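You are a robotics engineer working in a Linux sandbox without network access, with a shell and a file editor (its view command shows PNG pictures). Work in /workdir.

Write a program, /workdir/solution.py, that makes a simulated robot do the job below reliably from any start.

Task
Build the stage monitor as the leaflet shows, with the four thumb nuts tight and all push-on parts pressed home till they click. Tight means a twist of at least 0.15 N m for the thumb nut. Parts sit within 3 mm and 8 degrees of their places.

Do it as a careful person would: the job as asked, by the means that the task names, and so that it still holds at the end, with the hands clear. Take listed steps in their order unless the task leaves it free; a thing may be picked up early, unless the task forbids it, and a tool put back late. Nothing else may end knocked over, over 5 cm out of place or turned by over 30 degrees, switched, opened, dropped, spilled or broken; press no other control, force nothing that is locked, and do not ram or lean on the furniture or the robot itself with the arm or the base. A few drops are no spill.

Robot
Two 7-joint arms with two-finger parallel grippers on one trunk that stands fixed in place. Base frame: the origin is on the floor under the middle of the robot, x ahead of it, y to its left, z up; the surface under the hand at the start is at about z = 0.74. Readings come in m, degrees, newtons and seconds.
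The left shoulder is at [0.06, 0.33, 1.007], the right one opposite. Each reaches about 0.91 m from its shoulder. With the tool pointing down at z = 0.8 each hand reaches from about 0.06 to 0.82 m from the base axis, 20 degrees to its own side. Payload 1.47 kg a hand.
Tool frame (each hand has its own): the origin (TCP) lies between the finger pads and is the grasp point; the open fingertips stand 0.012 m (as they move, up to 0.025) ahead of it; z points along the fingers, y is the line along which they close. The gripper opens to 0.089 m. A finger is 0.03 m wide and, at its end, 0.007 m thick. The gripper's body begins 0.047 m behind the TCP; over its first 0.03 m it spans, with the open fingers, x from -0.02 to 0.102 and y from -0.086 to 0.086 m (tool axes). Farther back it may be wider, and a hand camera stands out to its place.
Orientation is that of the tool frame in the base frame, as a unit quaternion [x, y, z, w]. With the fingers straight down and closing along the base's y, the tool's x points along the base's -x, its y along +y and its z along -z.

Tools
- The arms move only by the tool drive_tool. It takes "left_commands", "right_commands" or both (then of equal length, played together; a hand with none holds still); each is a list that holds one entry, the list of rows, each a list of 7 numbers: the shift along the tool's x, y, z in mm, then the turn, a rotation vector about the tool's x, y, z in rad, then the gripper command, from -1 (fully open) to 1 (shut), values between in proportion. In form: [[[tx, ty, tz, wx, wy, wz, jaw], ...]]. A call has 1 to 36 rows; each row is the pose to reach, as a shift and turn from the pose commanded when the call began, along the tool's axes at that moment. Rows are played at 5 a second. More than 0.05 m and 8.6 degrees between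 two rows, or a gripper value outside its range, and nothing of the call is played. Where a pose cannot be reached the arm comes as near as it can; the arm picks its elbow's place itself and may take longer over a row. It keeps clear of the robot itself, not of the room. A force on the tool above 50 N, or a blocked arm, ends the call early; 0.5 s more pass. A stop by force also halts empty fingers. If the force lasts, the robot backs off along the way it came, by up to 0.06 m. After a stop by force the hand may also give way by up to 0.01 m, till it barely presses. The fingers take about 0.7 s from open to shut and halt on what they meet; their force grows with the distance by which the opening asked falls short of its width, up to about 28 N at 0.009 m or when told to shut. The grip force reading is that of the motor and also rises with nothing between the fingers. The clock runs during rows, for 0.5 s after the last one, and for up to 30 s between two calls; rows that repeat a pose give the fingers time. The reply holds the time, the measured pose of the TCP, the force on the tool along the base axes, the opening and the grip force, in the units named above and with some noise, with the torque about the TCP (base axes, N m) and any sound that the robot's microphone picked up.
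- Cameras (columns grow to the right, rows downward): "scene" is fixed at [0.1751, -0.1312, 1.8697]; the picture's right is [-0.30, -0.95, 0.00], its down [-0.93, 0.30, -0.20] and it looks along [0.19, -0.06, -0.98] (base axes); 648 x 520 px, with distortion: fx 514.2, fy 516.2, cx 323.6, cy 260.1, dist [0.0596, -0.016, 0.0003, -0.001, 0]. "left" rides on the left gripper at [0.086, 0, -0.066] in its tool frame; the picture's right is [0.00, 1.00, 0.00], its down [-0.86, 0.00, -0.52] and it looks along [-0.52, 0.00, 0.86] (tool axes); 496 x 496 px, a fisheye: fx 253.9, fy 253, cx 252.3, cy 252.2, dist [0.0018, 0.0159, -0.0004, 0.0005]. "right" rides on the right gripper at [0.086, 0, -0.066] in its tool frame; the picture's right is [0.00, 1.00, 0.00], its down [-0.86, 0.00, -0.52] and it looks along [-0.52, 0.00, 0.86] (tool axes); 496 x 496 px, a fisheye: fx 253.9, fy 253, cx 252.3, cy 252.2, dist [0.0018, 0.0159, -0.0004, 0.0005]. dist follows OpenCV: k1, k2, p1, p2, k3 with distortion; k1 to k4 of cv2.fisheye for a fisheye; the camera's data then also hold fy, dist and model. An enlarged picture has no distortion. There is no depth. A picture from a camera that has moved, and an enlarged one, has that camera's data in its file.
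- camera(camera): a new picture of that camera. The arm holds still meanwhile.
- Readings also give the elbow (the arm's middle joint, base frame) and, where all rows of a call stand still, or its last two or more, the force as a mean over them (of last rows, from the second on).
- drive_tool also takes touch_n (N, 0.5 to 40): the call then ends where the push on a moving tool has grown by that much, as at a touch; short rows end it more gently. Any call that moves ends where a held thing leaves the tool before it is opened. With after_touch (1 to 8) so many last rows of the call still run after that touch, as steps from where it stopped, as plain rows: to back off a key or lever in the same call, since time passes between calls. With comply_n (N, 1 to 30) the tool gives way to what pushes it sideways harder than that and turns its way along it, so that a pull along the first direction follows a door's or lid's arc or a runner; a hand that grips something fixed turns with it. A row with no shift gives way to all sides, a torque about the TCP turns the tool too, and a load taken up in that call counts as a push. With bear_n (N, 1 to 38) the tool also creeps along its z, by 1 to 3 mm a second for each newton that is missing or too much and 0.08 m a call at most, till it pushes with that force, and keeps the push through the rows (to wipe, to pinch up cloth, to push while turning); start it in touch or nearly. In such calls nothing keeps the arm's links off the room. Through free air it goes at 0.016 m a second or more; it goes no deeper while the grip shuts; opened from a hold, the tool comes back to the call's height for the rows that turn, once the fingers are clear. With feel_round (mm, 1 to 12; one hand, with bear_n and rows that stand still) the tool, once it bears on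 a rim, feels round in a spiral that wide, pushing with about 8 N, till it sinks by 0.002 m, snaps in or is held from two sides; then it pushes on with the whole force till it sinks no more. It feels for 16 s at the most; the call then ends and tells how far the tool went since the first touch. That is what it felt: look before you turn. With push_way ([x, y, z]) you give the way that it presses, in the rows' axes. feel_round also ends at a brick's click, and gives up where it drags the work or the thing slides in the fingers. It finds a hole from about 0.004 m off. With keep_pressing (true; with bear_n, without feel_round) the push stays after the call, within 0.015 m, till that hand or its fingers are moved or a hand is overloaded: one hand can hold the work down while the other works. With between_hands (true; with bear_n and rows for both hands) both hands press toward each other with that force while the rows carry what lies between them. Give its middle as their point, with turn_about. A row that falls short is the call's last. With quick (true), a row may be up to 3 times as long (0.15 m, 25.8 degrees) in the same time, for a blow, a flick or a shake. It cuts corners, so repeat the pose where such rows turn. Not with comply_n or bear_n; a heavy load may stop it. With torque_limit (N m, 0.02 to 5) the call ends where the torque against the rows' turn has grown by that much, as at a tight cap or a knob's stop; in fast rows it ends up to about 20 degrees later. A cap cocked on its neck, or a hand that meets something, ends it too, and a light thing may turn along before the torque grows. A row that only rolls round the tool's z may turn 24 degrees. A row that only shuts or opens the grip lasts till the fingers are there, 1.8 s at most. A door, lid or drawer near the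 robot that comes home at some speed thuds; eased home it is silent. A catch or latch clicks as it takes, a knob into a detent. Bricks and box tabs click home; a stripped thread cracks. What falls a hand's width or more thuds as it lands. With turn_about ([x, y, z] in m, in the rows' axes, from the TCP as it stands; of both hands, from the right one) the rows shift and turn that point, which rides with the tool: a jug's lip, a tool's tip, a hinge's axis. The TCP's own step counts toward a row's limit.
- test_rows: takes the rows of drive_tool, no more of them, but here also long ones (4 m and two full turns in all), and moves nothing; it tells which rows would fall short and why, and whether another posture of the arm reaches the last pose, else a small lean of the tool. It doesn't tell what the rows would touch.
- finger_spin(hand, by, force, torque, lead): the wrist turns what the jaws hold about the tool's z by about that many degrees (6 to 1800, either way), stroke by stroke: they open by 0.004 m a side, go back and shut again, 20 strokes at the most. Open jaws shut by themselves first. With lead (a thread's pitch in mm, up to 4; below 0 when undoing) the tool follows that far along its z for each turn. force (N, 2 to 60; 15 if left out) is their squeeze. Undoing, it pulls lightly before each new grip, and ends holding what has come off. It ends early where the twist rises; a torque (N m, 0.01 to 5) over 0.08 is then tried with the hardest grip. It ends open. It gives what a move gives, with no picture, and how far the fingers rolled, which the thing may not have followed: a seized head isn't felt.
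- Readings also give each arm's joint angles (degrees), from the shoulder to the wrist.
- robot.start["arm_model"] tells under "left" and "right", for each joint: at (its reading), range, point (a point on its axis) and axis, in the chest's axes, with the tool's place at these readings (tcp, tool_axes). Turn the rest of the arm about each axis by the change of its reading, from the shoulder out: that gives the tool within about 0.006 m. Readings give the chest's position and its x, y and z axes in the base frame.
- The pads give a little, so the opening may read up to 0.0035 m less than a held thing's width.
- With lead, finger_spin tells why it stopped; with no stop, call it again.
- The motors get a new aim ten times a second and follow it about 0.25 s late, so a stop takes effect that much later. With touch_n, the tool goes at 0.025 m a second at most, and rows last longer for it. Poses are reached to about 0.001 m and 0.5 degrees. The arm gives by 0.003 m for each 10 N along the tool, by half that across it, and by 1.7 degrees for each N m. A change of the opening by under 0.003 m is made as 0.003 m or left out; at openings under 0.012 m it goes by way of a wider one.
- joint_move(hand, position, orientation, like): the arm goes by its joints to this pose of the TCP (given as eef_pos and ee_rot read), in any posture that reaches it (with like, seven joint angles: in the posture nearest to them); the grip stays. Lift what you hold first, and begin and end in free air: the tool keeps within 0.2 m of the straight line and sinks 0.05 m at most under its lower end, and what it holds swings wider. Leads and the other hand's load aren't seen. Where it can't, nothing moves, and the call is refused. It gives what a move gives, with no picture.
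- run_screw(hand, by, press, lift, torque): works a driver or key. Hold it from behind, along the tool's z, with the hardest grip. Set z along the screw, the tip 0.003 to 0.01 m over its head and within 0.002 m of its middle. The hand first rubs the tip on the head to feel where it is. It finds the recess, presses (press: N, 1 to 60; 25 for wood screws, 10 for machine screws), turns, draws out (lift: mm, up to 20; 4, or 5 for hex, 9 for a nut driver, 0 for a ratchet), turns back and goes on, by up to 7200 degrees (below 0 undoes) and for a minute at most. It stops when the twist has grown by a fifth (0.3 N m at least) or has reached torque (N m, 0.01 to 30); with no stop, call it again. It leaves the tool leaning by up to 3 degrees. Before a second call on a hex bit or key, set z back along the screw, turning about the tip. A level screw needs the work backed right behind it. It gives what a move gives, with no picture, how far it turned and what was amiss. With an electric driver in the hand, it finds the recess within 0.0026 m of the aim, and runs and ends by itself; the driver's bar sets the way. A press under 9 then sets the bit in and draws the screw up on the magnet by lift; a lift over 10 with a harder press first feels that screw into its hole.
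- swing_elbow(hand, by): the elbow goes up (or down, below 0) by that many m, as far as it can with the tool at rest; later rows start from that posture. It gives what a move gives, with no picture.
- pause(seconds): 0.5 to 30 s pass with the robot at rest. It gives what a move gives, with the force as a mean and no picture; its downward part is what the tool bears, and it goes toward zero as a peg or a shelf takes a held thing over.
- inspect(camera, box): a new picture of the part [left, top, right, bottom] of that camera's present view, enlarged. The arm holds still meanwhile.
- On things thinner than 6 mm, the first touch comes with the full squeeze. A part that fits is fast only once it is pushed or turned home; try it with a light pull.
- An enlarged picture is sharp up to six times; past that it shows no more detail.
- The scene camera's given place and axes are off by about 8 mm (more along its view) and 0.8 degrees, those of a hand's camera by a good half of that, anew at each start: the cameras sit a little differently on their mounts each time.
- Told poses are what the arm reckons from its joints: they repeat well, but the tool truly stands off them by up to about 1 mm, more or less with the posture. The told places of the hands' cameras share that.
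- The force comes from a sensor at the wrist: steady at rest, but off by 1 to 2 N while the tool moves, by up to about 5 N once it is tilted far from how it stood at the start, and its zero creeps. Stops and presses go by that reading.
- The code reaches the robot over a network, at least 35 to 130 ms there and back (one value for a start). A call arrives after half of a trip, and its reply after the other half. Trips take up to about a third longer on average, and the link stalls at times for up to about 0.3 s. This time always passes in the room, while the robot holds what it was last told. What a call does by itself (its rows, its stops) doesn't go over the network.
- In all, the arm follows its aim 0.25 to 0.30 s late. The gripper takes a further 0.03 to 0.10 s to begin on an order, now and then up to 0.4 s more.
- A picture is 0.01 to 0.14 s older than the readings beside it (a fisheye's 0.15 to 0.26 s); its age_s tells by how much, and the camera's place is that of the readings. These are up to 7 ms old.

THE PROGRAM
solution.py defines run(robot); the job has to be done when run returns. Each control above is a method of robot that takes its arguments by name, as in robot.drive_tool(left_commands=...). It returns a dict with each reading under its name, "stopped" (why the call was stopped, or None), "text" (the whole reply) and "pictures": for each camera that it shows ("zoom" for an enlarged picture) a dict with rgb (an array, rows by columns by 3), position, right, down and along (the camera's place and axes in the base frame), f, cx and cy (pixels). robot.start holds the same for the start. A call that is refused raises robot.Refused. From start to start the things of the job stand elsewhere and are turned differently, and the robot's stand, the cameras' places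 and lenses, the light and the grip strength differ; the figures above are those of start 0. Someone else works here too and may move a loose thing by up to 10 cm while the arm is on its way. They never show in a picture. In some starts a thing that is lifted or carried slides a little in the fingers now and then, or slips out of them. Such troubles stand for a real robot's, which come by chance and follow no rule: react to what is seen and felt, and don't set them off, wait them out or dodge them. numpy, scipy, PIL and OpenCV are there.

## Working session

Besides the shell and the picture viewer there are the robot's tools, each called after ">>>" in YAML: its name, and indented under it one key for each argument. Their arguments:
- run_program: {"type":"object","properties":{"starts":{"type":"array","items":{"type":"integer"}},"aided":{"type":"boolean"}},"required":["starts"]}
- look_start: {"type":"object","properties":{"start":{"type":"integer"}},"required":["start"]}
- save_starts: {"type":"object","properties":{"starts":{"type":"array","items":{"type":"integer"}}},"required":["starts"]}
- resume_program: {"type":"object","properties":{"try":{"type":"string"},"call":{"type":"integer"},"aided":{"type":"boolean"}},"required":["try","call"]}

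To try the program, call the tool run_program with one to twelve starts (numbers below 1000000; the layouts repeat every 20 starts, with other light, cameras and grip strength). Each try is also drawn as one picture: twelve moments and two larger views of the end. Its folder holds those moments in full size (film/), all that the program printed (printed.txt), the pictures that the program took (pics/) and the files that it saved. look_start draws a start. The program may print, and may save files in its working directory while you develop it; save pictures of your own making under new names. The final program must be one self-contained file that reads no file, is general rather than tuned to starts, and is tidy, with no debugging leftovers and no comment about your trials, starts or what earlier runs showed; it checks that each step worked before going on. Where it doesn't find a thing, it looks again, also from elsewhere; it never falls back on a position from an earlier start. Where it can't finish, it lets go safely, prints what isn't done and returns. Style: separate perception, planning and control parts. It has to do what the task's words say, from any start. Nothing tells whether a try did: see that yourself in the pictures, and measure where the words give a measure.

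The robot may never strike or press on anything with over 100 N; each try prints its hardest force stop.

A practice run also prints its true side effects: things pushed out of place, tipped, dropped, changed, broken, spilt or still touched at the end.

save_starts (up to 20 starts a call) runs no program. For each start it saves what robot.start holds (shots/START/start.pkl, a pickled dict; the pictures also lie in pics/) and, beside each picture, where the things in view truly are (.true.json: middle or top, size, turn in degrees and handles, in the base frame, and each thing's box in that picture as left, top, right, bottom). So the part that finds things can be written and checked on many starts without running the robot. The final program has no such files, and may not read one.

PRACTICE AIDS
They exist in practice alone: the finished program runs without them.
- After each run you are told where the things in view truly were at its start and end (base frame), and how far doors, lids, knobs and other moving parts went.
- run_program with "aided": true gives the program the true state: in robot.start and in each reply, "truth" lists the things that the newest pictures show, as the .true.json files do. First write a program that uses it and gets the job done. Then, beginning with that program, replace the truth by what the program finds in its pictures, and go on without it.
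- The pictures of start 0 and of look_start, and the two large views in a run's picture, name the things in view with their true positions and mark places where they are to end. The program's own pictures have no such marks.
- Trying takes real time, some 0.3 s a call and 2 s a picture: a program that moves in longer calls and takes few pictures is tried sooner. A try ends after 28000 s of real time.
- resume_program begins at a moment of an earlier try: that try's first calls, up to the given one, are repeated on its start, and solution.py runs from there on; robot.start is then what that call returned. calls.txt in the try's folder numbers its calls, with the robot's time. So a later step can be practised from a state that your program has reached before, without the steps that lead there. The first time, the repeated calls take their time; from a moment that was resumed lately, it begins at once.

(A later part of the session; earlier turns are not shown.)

>>> run_program:
  starts: [110,111,112,113,114,115,116,117,118,119,120,121]
  aided: true

```text
start 110: the program ran to its end; ended at 766 s after 602 calls; force stops 0; side effects: none; picture: runs/022_start110/film.png
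truly, at the start (base frame, m): woofer gasket middle [0.424, 0.152, 0.755], turned -91.0 degrees; yellow-cone woofer middle [0.576, 0.151, 0.782], turned -91.0 degrees; dome tweeter middle [0.587, -0.445, 0.763], turned -90.0 degrees; port tube middle [0.587, -0.525, 0.774], turned -90.0 degrees; port tube middle [0.587, -0.6, 0.774], turned -90.0 degrees; thumb nut middle [0.408, -0.444, 0.751], turned 68.0 degrees; thumb nut middle [0.541, -0.57, 0.751], turned -172.0 degrees; thumb nut middle [0.43, -0.542, 0.751], turned -90.0 degrees; thumb nut middle [0.43, -0.598, 0.751], turned -90.0 degrees; tweeter horn middle [0.495, -0.471, 0.757], turned 0.0 degrees; guard bar middle [0.544, 0.053, 0.771], turned -91.0 degrees; guard bar middle [0.544, 0.011, 0.771], turned -91.0 degrees; rubber bumper middle [0.36, -0.43, 0.753], turned -90.0 degrees; rubber bumper middle [0.543, -0.671, 0.748], turned 135.0 degrees; rubber bumper middle [0.369, -0.526, 0.753], turned 8.0 degrees; rubber bumper middle [0.388, -0.596, 0.753], turned -3.0 degrees
truly, at the end (base frame, m): woofer gasket middle [0.49, -0.143, 0.842], turned -90.0 degrees; yellow-cone woofer middle [0.491, -0.142, 0.836], turned -90.0 degrees; port tube middle [0.587, -0.525, 0.774], turned -90.0 degrees; port tube middle [0.587, -0.6, 0.774], turned -90.0 degrees; thumb nut middle [0.541, -0.57, 0.751], turned -172.0 degrees; thumb nut middle [0.43, -0.598, 0.751], turned -90.0 degrees; guard bar middle [0.544, 0.053, 0.771], turned -91.0 degrees; guard bar middle [0.544, 0.011, 0.771], turned -91.0 degrees; rubber bumper middle [0.411, -0.071, 0.849], turned -143.0 degrees; rubber bumper middle [0.569, -0.071, 0.848], turned -93.0 degrees; rubber bumper middle [0.411, -0.339, 0.848], turned 8.0 degrees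; rubber bumper middle [0.569, -0.339, 0.848], turned 71.0 degrees; red fuse middle [0.63, -0.539, 0.758], turned 179.0 degrees; monitor cabinet middle [0.49, -0.205, 0.798], turned -90.0 degrees; yellow parts tray middle [0.5, 0.106, 0.749], turned -91.0 degrees

start 111: the program ran to its end; ended at 2427 s after 1315 calls; force stops 0; side effects: none; picture: runs/022_start111/film.png
truly, at the start (base frame, m): woofer gasket middle [0.349, 0.21, 0.755], turned -96.0 degrees; yellow-cone woofer middle [0.5, 0.195, 0.782], turned -96.0 degrees; dome tweeter middle [0.537, -0.395, 0.763], turned -90.0 degrees; port tube middle [0.544, -0.49, 0.764], turned 5.0 degrees; port tube middle [0.537, -0.55, 0.774], turned -90.0 degrees; thumb nut middle [0.285, -0.431, 0.751], turned -80.0 degrees; thumb nut middle [0.386, -0.505, 0.751], turned -118.0 degrees; thumb nut middle [0.333, -0.532, 0.751], turned -57.0 degrees; thumb nut middle [0.488, -0.498, 0.751], turned 123.0 degrees; tweeter horn middle [0.386, -0.406, 0.757], turned 21.0 degrees; guard bar middle [0.46, 0.101, 0.771], turned -96.0 degrees; guard bar middle [0.456, 0.059, 0.771], turned -96.0 degrees; rubber bumper middle [0.305, -0.39, 0.753], turned 90.0 degrees; rubber bumper middle [0.337, -0.616, 0.748], turned -87.0 degrees; rubber bumper middle [0.331, -0.474, 0.753], turned 73.0 degrees; rubber bumper middle [0.433, -0.504, 0.753], turned -21.0 degrees
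truly, at the end (base frame, m): woofer gasket middle [0.433, -0.093, 0.842], turned -180.0 degrees; yellow-cone woofer middle [0.435, -0.093, 0.836], turned -90.0 degrees; dome tweeter middle [0.537, -0.395, 0.763], turned -90.0 degrees; port tube middle [0.548, -0.511, 0.764], turned -76.0 degrees; port tube middle [0.537, -0.55, 0.774], turned -90.0 degrees; thumb nut middle [0.389, -0.138, 0.854], turned 40.0 degrees; thumb nut middle [0.48, -0.138, 0.854], turned 164.0 degrees; thumb nut middle [0.479, -0.047, 0.854], turned 72.0 degrees; thumb nut middle [0.388, -0.048, 0.854], turned -128.0 degrees; tweeter horn middle [0.386, -0.406, 0.757], turned 21.0 degrees; guard bar middle [0.46, 0.101, 0.771], turned -96.0 degrees; guard bar middle [0.456, 0.059, 0.771], turned -96.0 degrees; rubber bumper middle [0.513, -0.02, 0.848], turned 146.0 degrees; rubber bumper middle [0.355, -0.021, 0.848], turned -93.0 degrees; rubber bumper middle [0.514, -0.288, 0.848], turned 118.0 degrees; rubber bumper middle [0.356, -0.289, 0.848], turned -36.0 degrees

start 112: the program ran to its end; ended at 2705 s after 1820 calls; force stops 0; side effects: none; picture: runs/022_start112/film.png
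truly, at the start (base frame, m): woofer gasket middle [0.347, 0.154, 0.755], turned -94.0 degrees; yellow-cone woofer middle [0.509, 0.172, 0.782], turned -173.0 degrees; dome tweeter middle [0.537, -0.445, 0.763], turned -90.0 degrees; port tube middle [0.537, -0.525, 0.774], turned -90.0 degrees; port tube middle [0.537, -0.6, 0.774], turned -90.0 degrees; thumb nut middle [0.329, -0.67, 0.746], turned -136.0 degrees; thumb nut middle [0.475, -0.545, 0.751], turned -83.0 degrees; thumb nut middle [0.282, -0.506, 0.751], turned 14.0 degrees; thumb nut middle [0.371, -0.571, 0.751], turned -38.0 degrees; tweeter horn middle [0.455, -0.445, 0.757], turned -90.0 degrees; guard bar middle [0.461, 0.047, 0.771], turned -94.0 degrees; guard bar middle [0.458, 0.005, 0.771], turned -94.0 degrees; rubber bumper middle [0.31, -0.43, 0.753], turned -90.0 degrees; rubber bumper middle [0.322, -0.469, 0.753], turned 135.0 degrees; rubber bumper middle [0.31, -0.542, 0.753], turned -90.0 degrees; rubber bumper middle [0.386, -0.485, 0.753], turned -179.0 degrees
truly, at the end (base frame, m): woofer gasket middle [0.435, -0.147, 0.842], turned -178.0 degrees; yellow-cone woofer middle [0.436, -0.147, 0.836], turned -179.0 degrees; dome tweeter middle [0.537, -0.445, 0.763], turned -90.0 degrees; port tube middle [0.537, -0.525, 0.774], turned -90.0 degrees; port tube middle [0.537, -0.6, 0.774], turned -90.0 degrees; thumb nut middle [0.389, -0.103, 0.854], turned -92.0 degrees; thumb nut middle [0.479, -0.101, 0.854], turned 15.0 degrees; thumb nut middle [0.481, -0.192, 0.854], turned -10.0 degrees; thumb nut middle [0.391, -0.194, 0.854], turned 17.0 degrees; tweeter horn middle [0.455, -0.445, 0.757], turned -90.0 degrees; guard bar middle [0.461, 0.047, 0.771], turned -94.0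 degrees; guard bar middle [0.458, 0.005, 0.771], turned -94.0 degrees; rubber bumper middle [0.377, -0.372, 0.75], turned 143.0 degrees; rubber bumper middle [0.513, -0.074, 0.848], turned 152.0 degrees; rubber bumper middle [0.518, -0.342, 0.848], turned -59.0 degrees; rubber bumper middle [0.36, -0.345, 0.848], turned -179.0 degrees

start 113: the program ran to its end; ended at 4679 s after 3709 calls; force stops 0; side effects: none; picture: runs/022_start113/film.png
truly, at the start (base frame, m): woofer gasket middle [0.367, 0.05, 0.755], turned -94.0 degrees; yellow-cone woofer middle [0.55, 0.046, 0.782], turned -172.0 degrees; dome tweeter middle [0.537, -0.545, 0.763], turned -90.0 degrees; port tube middle [0.534, -0.648, 0.763], turned -163.0 degrees; port tube middle [0.546, -0.712, 0.764], turned -82.0 degrees; thumb nut middle [0.37, -0.528, 0.751], turned -104.0 degrees; thumb nut middle [0.363, -0.596, 0.751], turned -88.0 degrees; thumb nut middle [0.419, -0.643, 0.751], turned 176.0 degrees; thumb nut middle [0.285, -0.719, 0.751], turned -83.0 degrees; tweeter horn middle [0.454, -0.567, 0.757], turned -105.0 degrees; guard bar middle [0.481, -0.057, 0.771], turned -94.0 degrees; guard bar middle [0.477, -0.098, 0.771], turned -94.0 degrees; rubber bumper middle [0.31, -0.53, 0.753], turned -90.0 degrees; rubber bumper middle [0.319, -0.772, 0.748], turned -60.0 degrees; rubber bumper middle [0.31, -0.642, 0.753], turned -90.0 degrees; rubber bumper middle [0.377, -0.658, 0.753], turned 161.0 degrees
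truly, at the end (base frame, m): woofer gasket middle [0.438, -0.244, 0.842], turned -89.0 degrees; yellow-cone woofer middle [0.439, -0.243, 0.836], turned 90.0 degrees; dome tweeter middle [0.537, -0.545, 0.763], turned -90.0 degrees; port tube middle [0.534, -0.648, 0.764], turned -163.0 degrees; port tube middle [0.546, -0.713, 0.764], turned -92.0 degrees; thumb nut middle [0.37, -0.528, 0.751], turned -104.0 degrees; thumb nut middle [0.363, -0.596, 0.751], turned -88.0 degrees; thumb nut middle [0.419, -0.643, 0.751], turned 176.0 degrees; thumb nut middle [0.282, -0.719, 0.751], turned -82.0 degrees; tweeter horn middle [0.454, -0.567, 0.757], turned -105.0 degrees; guard bar middle [0.481, -0.057, 0.771], turned -94.0 degrees; guard bar middle [0.477, -0.098, 0.771], turned -94.0 degrees; rubber bumper middle [0.517, -0.172, 0.848], turned -88.0 degrees; rubber bumper middle [0.359, -0.173, 0.848], turned 129.0 degrees; rubber bumper middle [0.361, -0.441, 0.848], turned -74.0 degrees; rubber bumper middle [0.519, -0.44, 0.848], turned -152.0 degrees

start 114: the program ran to its end; ended at 826 s after 584 calls; force stops 0; side effects: none; picture: runs/022_start114/film.png
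truly, at the start (base frame, m): woofer gasket middle [0.347, 0.144, 0.755], turned -88.0 degrees; yellow-cone woofer middle [0.502, 0.168, 0.782], turned 24.0 degrees; dome tweeter middle [0.537, -0.445, 0.763], turned -90.0 degrees; port tube middle [0.518, -0.538, 0.764], turned -179.0 degrees; port tube middle [0.537, -0.6, 0.774], turned -90.0 degrees; thumb nut middle [0.38, -0.43, 0.751], turned -90.0 degrees; thumb nut middle [0.38, -0.486, 0.751], turned -90.0 degrees; thumb nut middle [0.353, -0.537, 0.751], turned 165.0 degrees; thumb nut middle [0.351, -0.623, 0.751], turned 119.0 degrees; tweeter horn middle [0.468, -0.458, 0.757], turned 175.0 degrees; guard bar middle [0.471, 0.049, 0.771], turned -88.0 degrees; guard bar middle [0.472, 0.007, 0.771], turned -88.0 degrees; rubber bumper middle [0.31, -0.43, 0.753], turned -90.0 degrees; rubber bumper middle [0.476, -0.671, 0.748], turned 174.0 degrees; rubber bumper middle [0.373, -0.577, 0.753], turned 65.0 degrees; rubber bumper middle [0.31, -0.598, 0.753], turned -90.0 degrees
truly, at the end (base frame, m): woofer gasket middle [0.442, -0.141, 0.842], turned -90.0 degrees; yellow-cone woofer middle [0.442, -0.141, 0.836], turned 0.0 degrees; dome tweeter middle [0.537, -0.445, 0.763], turned -90.0 degrees; port tube middle [0.518, -0.544, 0.764], turned -107.0 degrees; port tube middle [0.537, -0.6, 0.774], turned -90.0 degrees; thumb nut middle [0.38, -0.43, 0.751], turned -90.0 degrees; thumb nut middle [0.38, -0.486, 0.751], turned -90.0 degrees; thumb nut middle [0.353, -0.537, 0.751], turned 165.0 degrees; thumb nut middle [0.351, -0.623, 0.751], turned 119.0 degrees; tweeter horn middle [0.468, -0.458, 0.757], turned 175.0 degrees; guard bar middle [0.471, 0.049, 0.771], turned -88.0 degrees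; guard bar middle [0.472, 0.007, 0.771], turned -88.0 degrees; rubber bumper middle [0.363, -0.069, 0.849], turned 159.0 degrees; rubber bumper middle [0.519, -0.338, 0.848], turned -171.0 degrees; rubber bumper middle [0.361, -0.337, 0.848], turned 64.0 degrees; rubber bumper middle [0.521, -0.07, 0.848], turned 5.0 degrees

start 115: the program ran to its end; ended at 2146 s after 1030 calls; force stops 0; side effects: none; picture: runs/022_start115/film.png
truly, at the start (base frame, m): woofer gasket middle [0.343, 0.06, 0.755], turned -94.0 degrees; yellow-cone woofer middle [0.495, 0.048, 0.782], turned -94.0 degrees; dome tweeter middle [0.537, -0.545, 0.763], turned -90.0 degrees; port tube middle [0.639, -0.735, 0.759], turned -18.0 degrees; port tube middle [0.496, -0.721, 0.767], turned 93.0 degrees; thumb nut middle [0.367, -0.536, 0.751], turned 143.0 degrees; thumb nut middle [0.414, -0.724, 0.751], turned -23.0 degrees; thumb nut middle [0.398, -0.669, 0.751], turned -103.0 degrees; thumb nut middle [0.347, -0.711, 0.751], turned -69.0 degrees; tweeter horn middle [0.455, -0.545, 0.757], turned -90.0 degrees; guard bar middle [0.456, -0.047, 0.771], turned -94.0 degrees; guard bar middle [0.453, -0.089, 0.771], turned -94.0 degrees; rubber bumper middle [0.301, -0.56, 0.753], turned 160.0 degrees; rubber bumper middle [0.344, -0.579, 0.753], turned -25.0 degrees; rubber bumper middle [0.342, -0.65, 0.753], turned -152.0 degrees; rubber bumper middle [0.41, -0.614, 0.753], turned -112.0 degrees
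truly, at the end (base frame, m): woofer gasket middle [0.438, -0.238, 0.842], turned 89.0 degrees; yellow-cone woofer middle [0.438, -0.237, 0.836], turned -91.0 degrees; dome tweeter middle [0.537, -0.545, 0.763], turned -90.0 degrees; port tube middle [0.639, -0.735, 0.759], turned -18.0 degrees; port tube middle [0.496, -0.721, 0.767], turned 95.0 degrees; thumb nut middle [0.393, -0.282, 0.854], turned -112.0 degrees; thumb nut middle [0.483, -0.284, 0.854], turned 74.0 degrees; thumb nut middle [0.485, -0.193, 0.854], turned 19.0 degrees; thumb nut middle [0.395, -0.191, 0.854], turned 68.0 degrees; tweeter horn middle [0.455, -0.544, 0.757], turned -90.0 degrees; guard bar middle [0.456, -0.047, 0.771], turned -94.0 degrees; guard bar middle [0.453, -0.089, 0.771], turned -94.0 degrees; rubber bumper middle [0.362, -0.164, 0.848], turned -140.0 degrees; rubber bumper middle [0.514, -0.435, 0.848], turned -12.0 degrees; rubber bumper middle [0.356, -0.432, 0.848], turned -93.0 degrees; rubber bumper middle [0.519, -0.168, 0.848], turned -46.0 degrees

start 116: the program ran to its end; ended at 2963 s after 1812 calls; force stops 0; side effects: none; picture: runs/022_start116/film.png
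truly, at the start (base frame, m): woofer gasket middle [0.349, 0.151, 0.755], turned -90.0 degrees; yellow-cone woofer middle [0.499, 0.182, 0.782], turned 171.0 degrees; dome tweeter middle [0.537, -0.445, 0.763], turned -90.0 degrees; port tube middle [0.537, -0.525, 0.774], turned -90.0 degrees; port tube middle [0.549, -0.605, 0.764], turned 11.0 degrees; thumb nut middle [0.431, -0.655, 0.746], turned -59.0 degrees; thumb nut middle [0.39, -0.539, 0.751], turned -33.0 degrees; thumb nut middle [0.349, -0.545, 0.751], turned -109.0 degrees; thumb nut middle [0.38, -0.598, 0.751], turned -90.0 degrees; tweeter horn middle [0.455, -0.445, 0.757], turned -90.0 degrees; guard bar middle [0.47, 0.053, 0.771], turned -90.0 degrees; guard bar middle [0.47, 0.011, 0.771], turned -90.0 degrees; rubber bumper middle [0.344, -0.47, 0.753], turned -97.0 degrees; rubber bumper middle [0.318, -0.427, 0.753], turned -5.0 degrees; rubber bumper middle [0.307, -0.555, 0.753], turned 153.0 degrees; rubber bumper middle [0.31, -0.598, 0.753], turned -90.0 degrees
truly, at the end (base frame, m): woofer gasket middle [0.437, -0.144, 0.842], turned -180.0 degrees; yellow-cone woofer middle [0.437, -0.144, 0.836], turned -180.0 degrees; dome tweeter middle [0.537, -0.445, 0.763], turned -90.0 degrees; port tube middle [0.537, -0.525, 0.774], turned -90.0 degrees; port tube middle [0.549, -0.582, 0.764], turned 89.0 degrees; thumb nut middle [0.482, -0.188, 0.854], turned -12.0 degrees; thumb nut middle [0.481, -0.098, 0.854], turned 83.0 degrees; thumb nut middle [0.391, -0.099, 0.854], turned -78.0 degrees; thumb nut middle [0.392, -0.189, 0.854], turned -70.0 degrees; tweeter horn middle [0.455, -0.445, 0.757], turned -90.0 degrees; guard bar middle [0.47, 0.053, 0.771], turned -90.0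 degrees; guard bar middle [0.47, 0.011, 0.771], turned -90.0 degrees; rubber bumper middle [0.518, -0.339, 0.848], turned -38.0 degrees; rubber bumper middle [0.515, -0.071, 0.848], turned 35.0 degrees; rubber bumper middle [0.452, -0.375, 0.75], turned -11.0 degrees; rubber bumper middle [0.36, -0.34, 0.848], turned -59.0 degrees

start 117: the program ran to its end; ended at 830 s after 642 calls; force stops 0; side effects: none; picture: runs/022_start117/film.png
truly, at the start (base frame, m): woofer gasket middle [0.449, 0.101, 0.755], turned -90.0 degrees; yellow-cone woofer middle [0.603, 0.133, 0.782], turned -106.0 degrees; dome tweeter middle [0.637, -0.495, 0.763], turned -90.0 degrees; port tube middle [0.637, -0.575, 0.774], turned -90.0 degrees; port tube middle [0.652, -0.646, 0.764], turned 103.0 degrees; thumb nut middle [0.438, -0.493, 0.751], turned -41.0 degrees; thumb nut middle [0.515, -0.574, 0.751], turned 13.0 degrees; thumb nut middle [0.483, -0.656, 0.751], turned -88.0 degrees; thumb nut middle [0.6, -0.644, 0.751], turned -69.0 degrees; tweeter horn middle [0.555, -0.495, 0.757], turned -90.0 degrees; guard bar middle [0.57, 0.003, 0.771], turned -90.0 degrees; guard bar middle [0.57, -0.039, 0.771], turned -90.0 degrees; rubber bumper middle [0.466, -0.712, 0.748], turned 66.0 degrees; rubber bumper middle [0.387, -0.495, 0.753], turned -30.0 degrees; rubber bumper middle [0.393, -0.565, 0.753], turned -135.0 degrees; rubber bumper middle [0.41, -0.648, 0.753], turned -90.0 degrees
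truly, at the end (base frame, m): woofer gasket middle [0.54, -0.193, 0.842], turned 180.0 degrees; yellow-cone woofer middle [0.539, -0.192, 0.836], turned -180.0 degrees; dome tweeter middle [0.637, -0.495, 0.763], turned -90.0 degrees; port tube middle [0.637, -0.575, 0.774], turned -90.0 degrees; port tube middle [0.658, -0.644, 0.764], turned 31.0 degrees; thumb nut middle [0.438, -0.493, 0.751], turned -41.0 degrees; thumb nut middle [0.515, -0.574, 0.751], turned 13.0 degrees; thumb nut middle [0.483, -0.656, 0.751], turned -88.0 degrees; thumb nut middle [0.6, -0.644, 0.751], turned -69.0 degrees; tweeter horn middle [0.555, -0.495, 0.757], turned -90.0 degrees; guard bar middle [0.57, 0.003, 0.771], turned -90.0 degrees; guard bar middle [0.57, -0.039, 0.771], turned -90.0 degrees; rubber bumper middle [0.618, -0.12, 0.848], turned 67.0 degrees; rubber bumper middle [0.46, -0.12, 0.849], turned 10.0 degrees; rubber bumper middle [0.618, -0.388, 0.848], turned 11.0 degrees; rubber bumper middle [0.46, -0.388, 0.848], turned -32.0 degrees

start 118: the program ran to its end; ended at 3605 s after 1277 calls; force stops 0; side effects: none; picture: runs/022_start118/film.png
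truly, at the start (base frame, m): woofer gasket middle [0.393, 0.082, 0.755], turned -90.0 degrees; yellow-cone woofer middle [0.563, 0.091, 0.782], turned 44.0 degrees; dome tweeter middle [0.587, -0.495, 0.763], turned -90.0 degrees; port tube middle [0.597, -0.555, 0.764], turned 142.0 degrees; port tube middle [0.563, -0.642, 0.764], turned 10.0 degrees; thumb nut middle [0.427, -0.522, 0.751], turned -50.0 degrees; thumb nut middle [0.647, -0.638, 0.746], turned -172.0 degrees; thumb nut middle [0.398, -0.58, 0.751], turned 38.0 degrees; thumb nut middle [0.459, -0.638, 0.751], turned -117.0 degrees; tweeter horn middle [0.505, -0.495, 0.757], turned -90.0 degrees; guard bar middle [0.514, -0.015, 0.771], turned -90.0 degrees; guard bar middle [0.515, -0.057, 0.771], turned -90.0 degrees; rubber bumper middle [0.383, -0.478, 0.753], turned -130.0 degrees; rubber bumper middle [0.339, -0.514, 0.753], turned -65.0 degrees; rubber bumper middle [0.331, -0.595, 0.753], turned -161.0 degrees; rubber bumper middle [0.61, -0.648, 0.753], turned -1.0 degrees
truly, at the end (base frame, m): woofer gasket middle [0.49, -0.192, 0.842], turned 180.0 degrees; yellow-cone woofer middle [0.49, -0.193, 0.836], turned 0.0 degrees; dome tweeter middle [0.587, -0.495, 0.763], turned -90.0 degrees; port tube middle [0.597, -0.555, 0.764], turned 142.0 degrees; port tube middle [0.563, -0.642, 0.764], turned 10.0 degrees; thumb nut middle [0.445, -0.237, 0.854], turned -68.0 degrees; thumb nut middle [0.535, -0.237, 0.854], turned 144.0 degrees; thumb nut middle [0.536, -0.147, 0.854], turned 53.0 degrees; thumb nut middle [0.445, -0.146, 0.854], turned -122.0 degrees; tweeter horn middle [0.505, -0.495, 0.757], turned -90.0 degrees; guard bar middle [0.51, 0.018, 0.757], turned 90.0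 degrees; guard bar middle [0.515, -0.03, 0.765], turned 88.0 degrees; rubber bumper middle [0.412, -0.119, 0.848], turned -12.0 degrees; rubber bumper middle [0.41, -0.387, 0.848], turned -57.0 degrees; rubber bumper middle [0.57, -0.12, 0.848], turned -146.0 degrees; rubber bumper middle [0.568, -0.388, 0.848], turned 59.0 degrees

start 119: the program ran to its end; ended at 3861 s after 3316 calls; force stops 0; side effects: none; picture: runs/022_start119/film.png
truly, at the start (base frame, m): woofer gasket middle [0.399, 0.146, 0.755], turned -88.0 degrees; yellow-cone woofer middle [0.551, 0.151, 0.782], turned -88.0 degrees; dome tweeter middle [0.587, -0.445, 0.763], turned -90.0 degrees; port tube middle [0.581, -0.505, 0.764], turned 166.0 degrees; port tube middle [0.587, -0.6, 0.774], turned -90.0 degrees; thumb nut middle [0.359, -0.474, 0.751], turned 154.0 degrees; thumb nut middle [0.43, -0.486, 0.751], turned -90.0 degrees; thumb nut middle [0.468, -0.503, 0.751], turned -123.0 degrees; thumb nut middle [0.541, -0.534, 0.751], turned -103.0 degrees; tweeter horn middle [0.505, -0.445, 0.757], turned -90.0 degrees; guard bar middle [0.522, 0.052, 0.771], turned -88.0 degrees; guard bar middle [0.523, 0.01, 0.771], turned -88.0 degrees; rubber bumper middle [0.34, -0.658, 0.748], turned -130.0 degrees; rubber bumper middle [0.515, -0.667, 0.748], turned -8.0 degrees; rubber bumper middle [0.36, -0.542, 0.753], turned -90.0 degrees; rubber bumper middle [0.36, -0.598, 0.753], turned -90.0 degrees
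truly, at the end (base frame, m): woofer gasket middle [0.489, -0.145, 0.842], turned 180.0 degrees; yellow-cone woofer middle [0.489, -0.144, 0.836], turned -90.0 degrees; dome tweeter middle [0.587, -0.445, 0.763], turned -90.0 degrees; port tube middle [0.581, -0.505, 0.764], turned 166.0 degrees; port tube middle [0.587, -0.6, 0.774], turned -90.0 degrees; thumb nut middle [0.359, -0.474, 0.751], turned 154.0 degrees; thumb nut middle [0.43, -0.486, 0.751], turned -90.0 degrees; thumb nut middle [0.468, -0.503, 0.751], turned -123.0 degrees; thumb nut middle [0.541, -0.534, 0.751], turned -103.0 degrees; tweeter horn middle [0.505, -0.445, 0.757], turned -90.0 degrees; guard bar middle [0.522, 0.056, 0.773], turned -88.0 degrees; guard bar middle [0.524, 0.004, 0.773], turned -88.0 degrees; rubber bumper middle [0.121, -0.172, 0.056], turned 51.0 degrees; rubber bumper middle [0.567, -0.341, 0.848], turned 7.0 degrees; rubber bumper middle [0.409, -0.34, 0.848], turned -90.0 degrees; rubber bumper middle [0.569, -0.073, 0.848], turned -120.0 degrees

start 120: the program ran to its end; ended at 3861 s after 2506 calls; force stops 0; side effects: none; picture: runs/022_start120/film.png
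truly, at the start (base frame, m): woofer gasket middle [0.36, 0.139, 0.755], turned -88.0 degrees; yellow-cone woofer middle [0.542, 0.184, 0.782], turned 74.0 degrees; dome tweeter middle [0.537, -0.445, 0.763], turned -90.0 degrees; port tube middle [0.561, -0.535, 0.764], turned -94.0 degrees; port tube middle [0.546, -0.609, 0.764], turned 167.0 degrees; thumb nut middle [0.416, -0.473, 0.751], turned -49.0 degrees; thumb nut middle [0.297, -0.553, 0.751], turned -41.0 degrees; thumb nut middle [0.372, -0.562, 0.751], turned 29.0 degrees; thumb nut middle [0.495, -0.547, 0.751], turned -12.0 degrees; tweeter horn middle [0.39, -0.67, 0.752], turned -9.0 degrees; guard bar middle [0.435, 0.063, 0.751], turned 113.0 degrees; guard bar middle [0.485, 0.002, 0.771], turned -88.0 degrees; rubber bumper middle [0.31, -0.43, 0.753], turned -90.0 degrees; rubber bumper middle [0.31, -0.486, 0.753], turned -90.0 degrees; rubber bumper middle [0.425, -0.563, 0.753], turned 146.0 degrees; rubber bumper middle [0.28, -0.621, 0.753], turned -123.0 degrees
truly, at the end (base frame, m): woofer gasket middle [0.438, -0.143, 0.842], turned -179.0 degrees; yellow-cone woofer middle [0.439, -0.144, 0.836], turned -90.0 degrees; dome tweeter middle [0.537, -0.445, 0.763], turned -90.0 degrees; port tube middle [0.563, -0.535, 0.764], turned -50.0 degrees; port tube middle [0.546, -0.609, 0.764], turned 167.0 degrees; thumb nut middle [0.393, -0.098, 0.854], turned 21.0 degrees; thumb nut middle [0.393, -0.189, 0.854], turned 71.0 degrees; thumb nut middle [0.484, -0.098, 0.854], turned 24.0 degrees; tweeter horn middle [0.39, -0.67, 0.752], turned -9.0 degrees; guard bar middle [0.435, 0.064, 0.751], turned 113.0 degrees; guard bar middle [0.484, 0.022, 0.765], turned 91.0 degrees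; rubber bumper middle [0.518, -0.071, 0.848], turned 47.0 degrees; rubber bumper middle [0.435, -0.379, 0.748], turned -172.0 degrees; rubber bumper middle [0.36, -0.339, 0.848], turned -154.0 degrees; rubber bumper middle [0.518, -0.339, 0.848], turned -5.0 degrees; level knob middle [0.436, -0.524, 0.753], turned 90.0 degrees

start 121: the program ran to its end; ended at 3422 s after 1925 calls; force stops 0; side effects: none; picture: runs/022_start121/film.png
truly, at the start (base frame, m): woofer gasket middle [0.472, 0.137, 0.755], turned -90.0 degrees; yellow-cone woofer middle [0.643, 0.121, 0.782], turned 86.0 degrees; dome tweeter middle [0.637, -0.445, 0.763], turned -90.0 degrees; port tube middle [0.644, -0.55, 0.764], turned -155.0 degrees; port tube middle [0.637, -0.6, 0.774], turned -90.0 degrees; thumb nut middle [0.48, -0.43, 0.751], turned -90.0 degrees; thumb nut middle [0.421, -0.532, 0.751], turned -10.0 degrees; thumb nut middle [0.471, -0.587, 0.751], turned -19.0 degrees; thumb nut middle [0.586, -0.618, 0.751], turned 67.0 degrees; tweeter horn middle [0.56, -0.457, 0.757], turned 31.0 degrees; guard bar middle [0.593, 0.039, 0.771], turned -90.0 degrees; guard bar middle [0.593, -0.003, 0.771], turned -90.0 degrees; rubber bumper middle [0.383, -0.444, 0.753], turned -2.0 degrees; rubber bumper middle [0.438, -0.463, 0.753], turned -178.0 degrees; rubber bumper middle [0.382, -0.554, 0.753], turned -39.0 degrees; rubber bumper middle [0.457, -0.529, 0.753], turned 1.0 degrees
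truly, at the end (base frame, m): woofer gasket middle [0.538, -0.143, 0.842], turned -89.0 degrees; yellow-cone woofer middle [0.536, -0.143, 0.836], turned 91.0 degrees; dome tweeter middle [0.637, -0.445, 0.763], turned -90.0 degrees; port tube middle [0.644, -0.55, 0.764], turned -155.0 degrees; port tube middle [0.637, -0.6, 0.774], turned -90.0 degrees; thumb nut middle [0.491, -0.099, 0.854], turned 54.0 degrees; thumb nut middle [0.492, -0.189, 0.854], turned 46.0 degrees; thumb nut middle [0.582, -0.098, 0.854], turned 79.0 degrees; thumb nut middle [0.583, -0.188, 0.854], turned 68.0 degrees; tweeter horn middle [0.563, -0.455, 0.757], turned 31.0 degrees; guard bar middle [0.593, 0.046, 0.774], turned -90.0 degrees; guard bar middle [0.593, -0.034, 0.761], turned 90.0 degrees; rubber bumper middle [0.457, -0.072, 0.848], turned 80.0 degrees; rubber bumper middle [0.618, -0.338, 0.848], turned -51.0 degrees; rubber bumper middle [0.615, -0.07, 0.848], turned 68.0 degrees; rubber bumper middle [0.46, -0.34, 0.848], turned 46.0 degrees
```

```bash
cd /workdir; for d in runs/022_start*; do echo "## $d"; grep -a "STEP\|BUG\|OUT OF\|>>\|SPOILT\|spoil\|DROPPED" $d/log.txt | sed 's/^# //; s/ s1.00.*//; s/STEP //' | cut -c1-90 | uniq -c | awk '{c=$1;$1="";printf "%s%s |", $0, (c>1?" x"c:"")}'; echo; done
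```

```text
## runs/022_start110
 OK gasket 41 | OK woofer 36 | SPOILT lying | OK bumper 125 | DROPPED bumper [559 -481 860] t1 | >> bumper: dropped on purpose | OK bumper 100 | DROPPED bumper [406 -365 882] t71 | >> bumper: dropped on purpose | OK bumper 123 | DROPPED bumper [376 -507 798] t90 | >> bumper: dropped on purpose | >> bumper: the right hand's move ended early: out of reach x6 | FAILED bumper 111 | >> letting go: the right hand's move ended early: out of reach x7 | >> fuse: the right hand's move ended early: out of reach x7 | FAILED fuse 12 | >> letting go: the right hand's move ended early: out of reach x7 | >> thumb nut: the right hand's move ended early: out of reach x7 | FAILED thumb nut 19 | >> letting go: the right hand's move ended early: out of reach x7 | >> thumb nut: the right hand's move ended early: out of reach x7 | FAILED thumb nut 6 | >> letting go: the right hand's move ended early: out of reach x7 | >> thumb nut: the right hand's move ended early: out of reach x7 | FAILED thumb nut 6 | >> letting go: the right hand's move ended early: out of reach x7 | >> thumb nut: the right hand's move ended early: out of reach x7 | FAILED thumb nut 6 | >> letting go: the right hand's move ended early: out of reach x7 | >> level knob: the right hand's move ended early: out of reach x7 | FAILED level knob 13 | >> letting go: the right hand's move ended early: out of reach x14 | >> Not done: the bumper at (-79, 134) mm on the cabinet is in its seat but not shown to be | >> Not done: the fuse at (-66, -14) mm on the cabinet is not fitted. | >> Not done: the thumb nut at (-45, 17) mm on the cabinet is not fitted. | >> Not done: the thumb nut at (45, 107) mm on the cabinet is not fitted. | >> Not done: the thumb nut at (-45, 107) mm on the cabinet is not fitted.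 | >> Not done: the thumb nut at (45, 17) mm on the cabinet is not fitted. | >> Not done: the level knob at (0, -124) mm on the cabinet is not fitted. |
## runs/022_start111
 DROPPED gasket [425 -12 883] t0 | >> gasket: dropped on purpose | >> gasket: it does not go into its seat | OK gasket 246 | DROPPED woofer [436 -90 912] t0 | >> woofer: dropped on purpose | OK woofer 92 | >> bumper: it is no longer where it was | OK bumper 100 | DROPPED bumper [422 -460 830] t0 | >> bumper: dropped on purpose | >> bumper: it lies the other way up | OK bumper 127 | DROPPED bumper [376 -330 867] t5 | >> bumper: dropped on purpose | OK bumper 136 | DROPPED bumper [430 -490 774] t171 | >> bumper: dropped on purpose | >> bumper: it lies the other way up | OK bumper 206 | DROPPED fuse [465 -436 795] t88 | >> fuse: dropped on purpose | OK fuse 131 | SPOILT lying | SPOILT flat | >> thumb nut: it lies the other way up | OK thumb nut 366 | DROPPED thumb nut [438 -250 880] t0 | >> thumb nut: dropped on purpose | OK thumb nut 277 | OK thumb nut 228 | >> thumb nut: it lies the other way up | OK thumb nut 315 | SPOILT lying | OK level knob 122 |
## runs/022_start112
 DROPPED gasket [370 107 824] t0 | >> gasket: dropped on purpose | OK gasket 105 | DROPPED woofer [446 -118 912] t0 | >> woofer: dropped on purpose | OK woofer 93 | >> bumper: it is no longer where it was | OK bumper 116 | DROPPED bumper [406 -448 827] t0 | >> bumper: dropped on purpose | OK bumper 105 | DROPPED bumper [392 -361 879] t0 | >> bumper: dropped on purpose | OK bumper 108 | >> bumper: no hand can get a grip on it x7 | FAILED bumper 490 | DROPPED fuse [393 -435 849] t58 | >> fuse: dropped on purpose | >> fuse: no hand can get a grip on it x6 | FAILED fuse 408 | SPOILT lying | >> thumb nut: it lies the other way up | OK thumb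 nut 327 | OK thumb nut 220 | DROPPED thumb nut [357 -410 864] t0 | >> thumb nut: dropped on purpose | OK thumb nut 292 | OK thumb nut 214 | SPOILT lying | OK level knob 129 | >> Not done: the bumper at (-79, 134) mm on the cabinet is not fitted. | >> Not done: the fuse at (-66, -14) mm on the cabinet is not fitted. |
## runs/022_start113
 OK gasket 86 | DROPPED woofer [474 -154 909] t0 | >> woofer: dropped on purpose | OK woofer 107 | SPOILT lying | spoil it lies the other way up x3 | OK bumper 214 | DROPPED bumper [519 -439 892] t0 | >> bumper: dropped on purpose | OK bumper 120 | DROPPED bumper [396 -382 887] t1 | >> bumper: dropped on purpose | OK bumper 107 | DROPPED bumper [333 -647 796] t90 | >> bumper: dropped on purpose | OK bumper 117 | DROPPED fuse [443 -567 826] t61 | >> fuse: dropped on purpose | >> fuse: it is nowhere to be seen x6 | FAILED fuse 3841 | OUT OF TIME | >> Not done: the fuse at (-66, -14) mm on the cabinet is not fitted. | >> Not done: the thumb nut at (-45, 17) mm on the cabinet is not fitted. | >> Not done: the thumb nut at (45, 107) mm on the cabinet is not fitted. | >> Not done: the thumb nut at (-45, 107) mm on the cabinet is not fitted. | >> Not done: the thumb nut at (45, 17) mm on the cabinet is not fitted. | >> Not done: the level knob at (0, -124) mm on the cabinet is not fitted. |
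## runs/022_start114
 DROPPED gasket [382 73 837] t0 | >> gasket: dropped on purpose | OK gasket 94 | OK woofer 36 | SPOILT lying | spoil it lies the other way up x3 | OK bumper 236 | OK bumper 52 | DROPPED bumper [370 -448 835] t1 | >> bumper: dropped on purpose | OK bumper 114 | DROPPED bumper [326 -457 798] t90 | >> bumper: dropped on purpose | >> bumper: the right hand's move ended early: out of reach x6 | FAILED bumper 111 | >> letting go: the right hand's move ended early: out of reach x7 | >> fuse: the right hand's move ended early: out of reach x7 | FAILED fuse 7 | >> letting go: the right hand's move ended early: out of reach x7 | >> thumb nut: the right hand's move ended early: out of reach x7 | FAILED thumb nut 15 | >> letting go: the right hand's move ended early: out of reach x7 | >> thumb nut: the right hand's move ended early: out of reach x7 | FAILED thumb nut 6 | >> letting go: the right hand's move ended early: out of reach x7 | >> thumb nut: the right hand's move ended early: out of reach x7 | FAILED thumb nut 6 | >> letting go: the right hand's move ended early: out of reach x7 | >> thumb nut: the right hand's move ended early: out of reach x7 | FAILED thumb nut 6 | >> letting go: the right hand's move ended early: out of reach x7 | >> level knob: the right hand's move ended early: out of reach x7 | FAILED level knob 14 | >> letting go: the right hand's move ended early: out of reach x14 | >> Not done: the bumper at (-79, 134) mm on the cabinet is in its seat but not shown to be | >> Not done: the fuse at (-66, -14) mm on the cabinet is not fitted. | >> Not done: the thumb nut at (-45, 17) mm on the cabinet is not fitted. | >> Not done: the thumb nut at (45, 107) mm on the cabinet is not fitted. | >> Not done: the thumb nut at (-45, 107) mm on the cabinet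 is not fitted. | >> Not done: the thumb nut at (45, 17) mm on the cabinet is not fitted. | >> Not done: the level knob at (0, -124) mm on the cabinet is not fitted. |
## runs/022_start115
 DROPPED gasket [370 -25 835] t0 | >> gasket: dropped on purpose | OK gasket 121 | DROPPED woofer [461 -130 899] t1 | >> woofer: dropped on purpose | OK woofer 108 | >> bumper: it is no longer where it was | OK bumper 120 | DROPPED bumper [451 -542 823] t0 | >> bumper: dropped on purpose | OK bumper 108 | DROPPED bumper [494 -293 883] t0 | >> bumper: dropped on purpose | OK bumper 106 | DROPPED bumper [352 -353 886] t2 | >> bumper: dropped on purpose | OK bumper 115 | OK fuse 138 | SPOILT lying | OK thumb nut 308 | OK thumb nut 240 | OK thumb nut 232 | OK thumb nut 225 | SPOILT lying | spoil it lies the other way up | SPOILT flat | >> level knob: it lies the other way up | OK level knob 246 |
## runs/022_start116
 OK gasket 44 | DROPPED woofer [459 -44 902] t1 | >> woofer: dropped on purpose | OK woofer 129 | >> bumper: it is no longer where it was | OK bumper 121 | DROPPED bumper [470 -390 865] t0 | >> bumper: dropped on purpose | OK bumper 143 | DROPPED bumper [341 -392 860] t1 | >> bumper: dropped on purpose | OK bumper 140 | >> bumper: no hand can get a grip on it x7 | FAILED bumper 714 | >> fuse: the fingers met something on the way down | OK fuse 213 | SPOILT lying | spoil it lies the other way up | SPOILT flat | OK thumb nut 430 | OK thumb nut 224 | OK thumb nut 233 | DROPPED thumb nut [454 -447 842] t0 | >> thumb nut: dropped on purpose | OK thumb nut 272 | SPOILT lying | SPOILT flat | >> level knob: it lies the other way up | OK level knob 217 | >> Not done: the bumper at (-79, 134) mm on the cabinet is not fitted. |
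## runs/022_start117
 DROPPED gasket [465 50 822] t0 | >> gasket: dropped on purpose | OK gasket 92 | DROPPED woofer [586 45 849] t0 | >> woofer: dropped on purpose | OK woofer 84 | SPOILT lying | OK bumper 124 | >> bumper: it is no longer where it was | OK bumper 96 | OK bumper 59 | DROPPED bumper [415 -345 865] t0 | >> bumper: dropped on purpose | >> bumper: the right hand's move ended early: out of reach x6 | FAILED bumper 180 | >> letting go: the right hand's move ended early: out of reach x7 | >> fuse: the right hand's move ended early: out of reach x7 | FAILED fuse 6 | >> letting go: the right hand's move ended early: out of reach x7 | >> thumb nut: the right hand's move ended early: out of reach x7 | FAILED thumb nut 18 | >> letting go: the right hand's move ended early: out of reach x7 | >> thumb nut: the right hand's move ended early: out of reach x7 | FAILED thumb nut 6 | >> letting go: the right hand's move ended early: out of reach x7 | >> thumb nut: the right hand's move ended early: out of reach x7 | FAILED thumb nut 6 | >> letting go: the right hand's move ended early: out of reach x7 | >> thumb nut: the right hand's move ended early: out of reach x7 | FAILED thumb nut 6 | >> letting go: the right hand's move ended early: out of reach x7 | >> level knob: the right hand's move ended early: out of reach x7 | FAILED level knob 11 | >> letting go: the right hand's move ended early: out of reach x14 | >> Not done: the bumper at (-79, 134) mm on the cabinet is in its seat but not shown to be | >> Not done: the fuse at (-66, -14) mm on the cabinet is not fitted. | >> Not done: the thumb nut at (-45, 17) mm on the cabinet is not fitted. | >> Not done: the thumb nut at (45, 107) mm on the cabinet is not fitted. | >> Not done: the thumb nut at (-45, 107) mm on the cabinet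 is not fitted. | >> Not done: the thumb nut at (45, 17) mm on the cabinet is not fitted. | >> Not done: the level knob at (0, -124) mm on the cabinet is not fitted. |
## runs/022_start118
 DROPPED gasket [424 -3 842] t1 | >> gasket: dropped on purpose | OK gasket 91 | DROPPED woofer [502 -145 912] t1 | >> woofer: dropped on purpose | OK woofer 94 | SPOILT lying | OK bumper 127 | DROPPED bumper [482 -531 800] t101 | >> bumper: dropped on purpose | OK bumper 98 | DROPPED bumper [474 -310 886] t0 | >> bumper: dropped on purpose | OK bumper 104 | DROPPED bumper [465 -568 796] t91 | >> bumper: dropped on purpose | >> bumper: it lies the other way up | OK bumper 207 | DROPPED fuse [466 -575 795] t88 | >> fuse: dropped on purpose | OK fuse 151 | SPOILT lying | spoil it lies the other way up | SPOILT flat | OK thumb nut 400 | >> thumb nut: it is not to be seen in its seat | OK thumb nut 322 | OK thumb nut 244 | DROPPED thumb nut [619 -537 822] t0 | >> thumb nut: dropped on purpose | >> thumb nut: it lies the other way up | >> thumb nut: it turns without getting tight x5 | FAILED thumb nut 1647 | OUT OF TIME | >> Not done: the thumb nut at (45, 17) mm on the cabinet is in its seat but not shown to b | >> Not done: the level knob at (0, -124) mm on the cabinet is not fitted. |
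## runs/022_start119
 DROPPED gasket [417 90 826] t1 | >> gasket: dropped on purpose | OK gasket 89 | DROPPED woofer [519 3 885] t0 | >> woofer: dropped on purpose | OK woofer 95 | SPOILT lying | spoil it lies the other way up x3 | OK bumper 204 | OK bumper 60 | DROPPED bumper [429 -423 845] t0 | >> bumper: dropped on purpose | >> bumper: it does not go into its seat | OK bumper 349 | DROPPED bumper [395 -327 885] t89 | >> bumper: dropped on purpose | >> bumper: it is nowhere to be seen x3 | >> bumper: out of time x3 | FAILED bumper 2981 | OUT OF TIME | >> Not done: the bumper at (-79, 134) mm on the cabinet is not fitted. | >> Not done: the fuse at (-66, -14) mm on the cabinet is not fitted. | >> Not done: the thumb nut at (-45, 17) mm on the cabinet is not fitted. | >> Not done: the thumb nut at (45, 107) mm on the cabinet is not fitted. | >> Not done: the thumb nut at (-45, 107) mm on the cabinet is not fitted. | >> Not done: the thumb nut at (45, 17) mm on the cabinet is not fitted. | >> Not done: the level knob at (0, -124) mm on the cabinet is not fitted. |
## runs/022_start120
 DROPPED gasket [386 52 832] t1 | >> gasket: dropped on purpose | OK gasket 125 | DROPPED woofer [461 -73 912] t0 | >> woofer: dropped on purpose | >> woofer: the fingers met something on the way down | OK woofer 227 | SPOILT lying | spoil it lies the other way up x3 | OK bumper 211 | DROPPED bumper [484 -364 876] t0 | >> bumper: dropped on purpose | OK bumper 104 | DROPPED bumper [339 -487 798] t90 | >> bumper: dropped on purpose | >> bumper: it is no longer where it was | OK bumper 183 | >> bumper: it is no longer where it was x7 | FAILED bumper 307 | DROPPED fuse [402 -542 798] t87 | >> fuse: dropped on purpose | OK fuse 215 | SPOILT lying | SPOILT flat | OK thumb nut 369 | DROPPED thumb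 nut [461 -223 887] t0 | >> thumb nut: dropped on purpose | OK thumb nut 368 | OK thumb nut 261 | >> thumb nut: no hand can get a grip on it x4 | >> thumb nut: out of time x3 | FAILED thumb nut 1365 | OUT OF TIME | >> Not done: the bumper at (-79, 134) mm on the cabinet is not fitted. | >> Not done: the thumb nut at (45, 17) mm on the cabinet is not fitted. | >> Not done: the level knob at (0, -124) mm on the cabinet is not fitted. |
## runs/022_start121
 DROPPED gasket [525 -83 885] t0 | >> gasket: dropped on purpose | OK gasket 138 | DROPPED woofer [592 -11 891] t0 | >> woofer: dropped on purpose | OK woofer 98 | SPOILT lying | OK bumper 134 | DROPPED bumper [463 -449 793] t98 | >> bumper: dropped on purpose | OK bumper 119 | OK bumper 56 | DROPPED bumper [413 -295 867] t0 | >> bumper: dropped on purpose | OK bumper 131 | DROPPED fuse [460 -515 794] t90 | >> fuse: dropped on purpose | >> fuse: no hand can get a grip on it x2 | >> fuse: it is nowhere to be seen | >> fuse: no hand can get a grip on it x3 | FAILED fuse 1271 | SPOILT lying | spoil the fingers met something on the way down | >> thumb nut: the fingers met something on the way down | OK thumb nut 384 | OK thumb nut 246 | >> thumb nut: it lies the other way up | OK thumb nut 280 | DROPPED thumb nut [585 -492 845] t0 | >> thumb nut: dropped on purpose | OK thumb nut 273 | SPOILT lying | >> level knob: it lies the other way up | OK level knob 160 | >> Not done: the fuse at (-66, -14) mm on the cabinet is not fitted. |
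```

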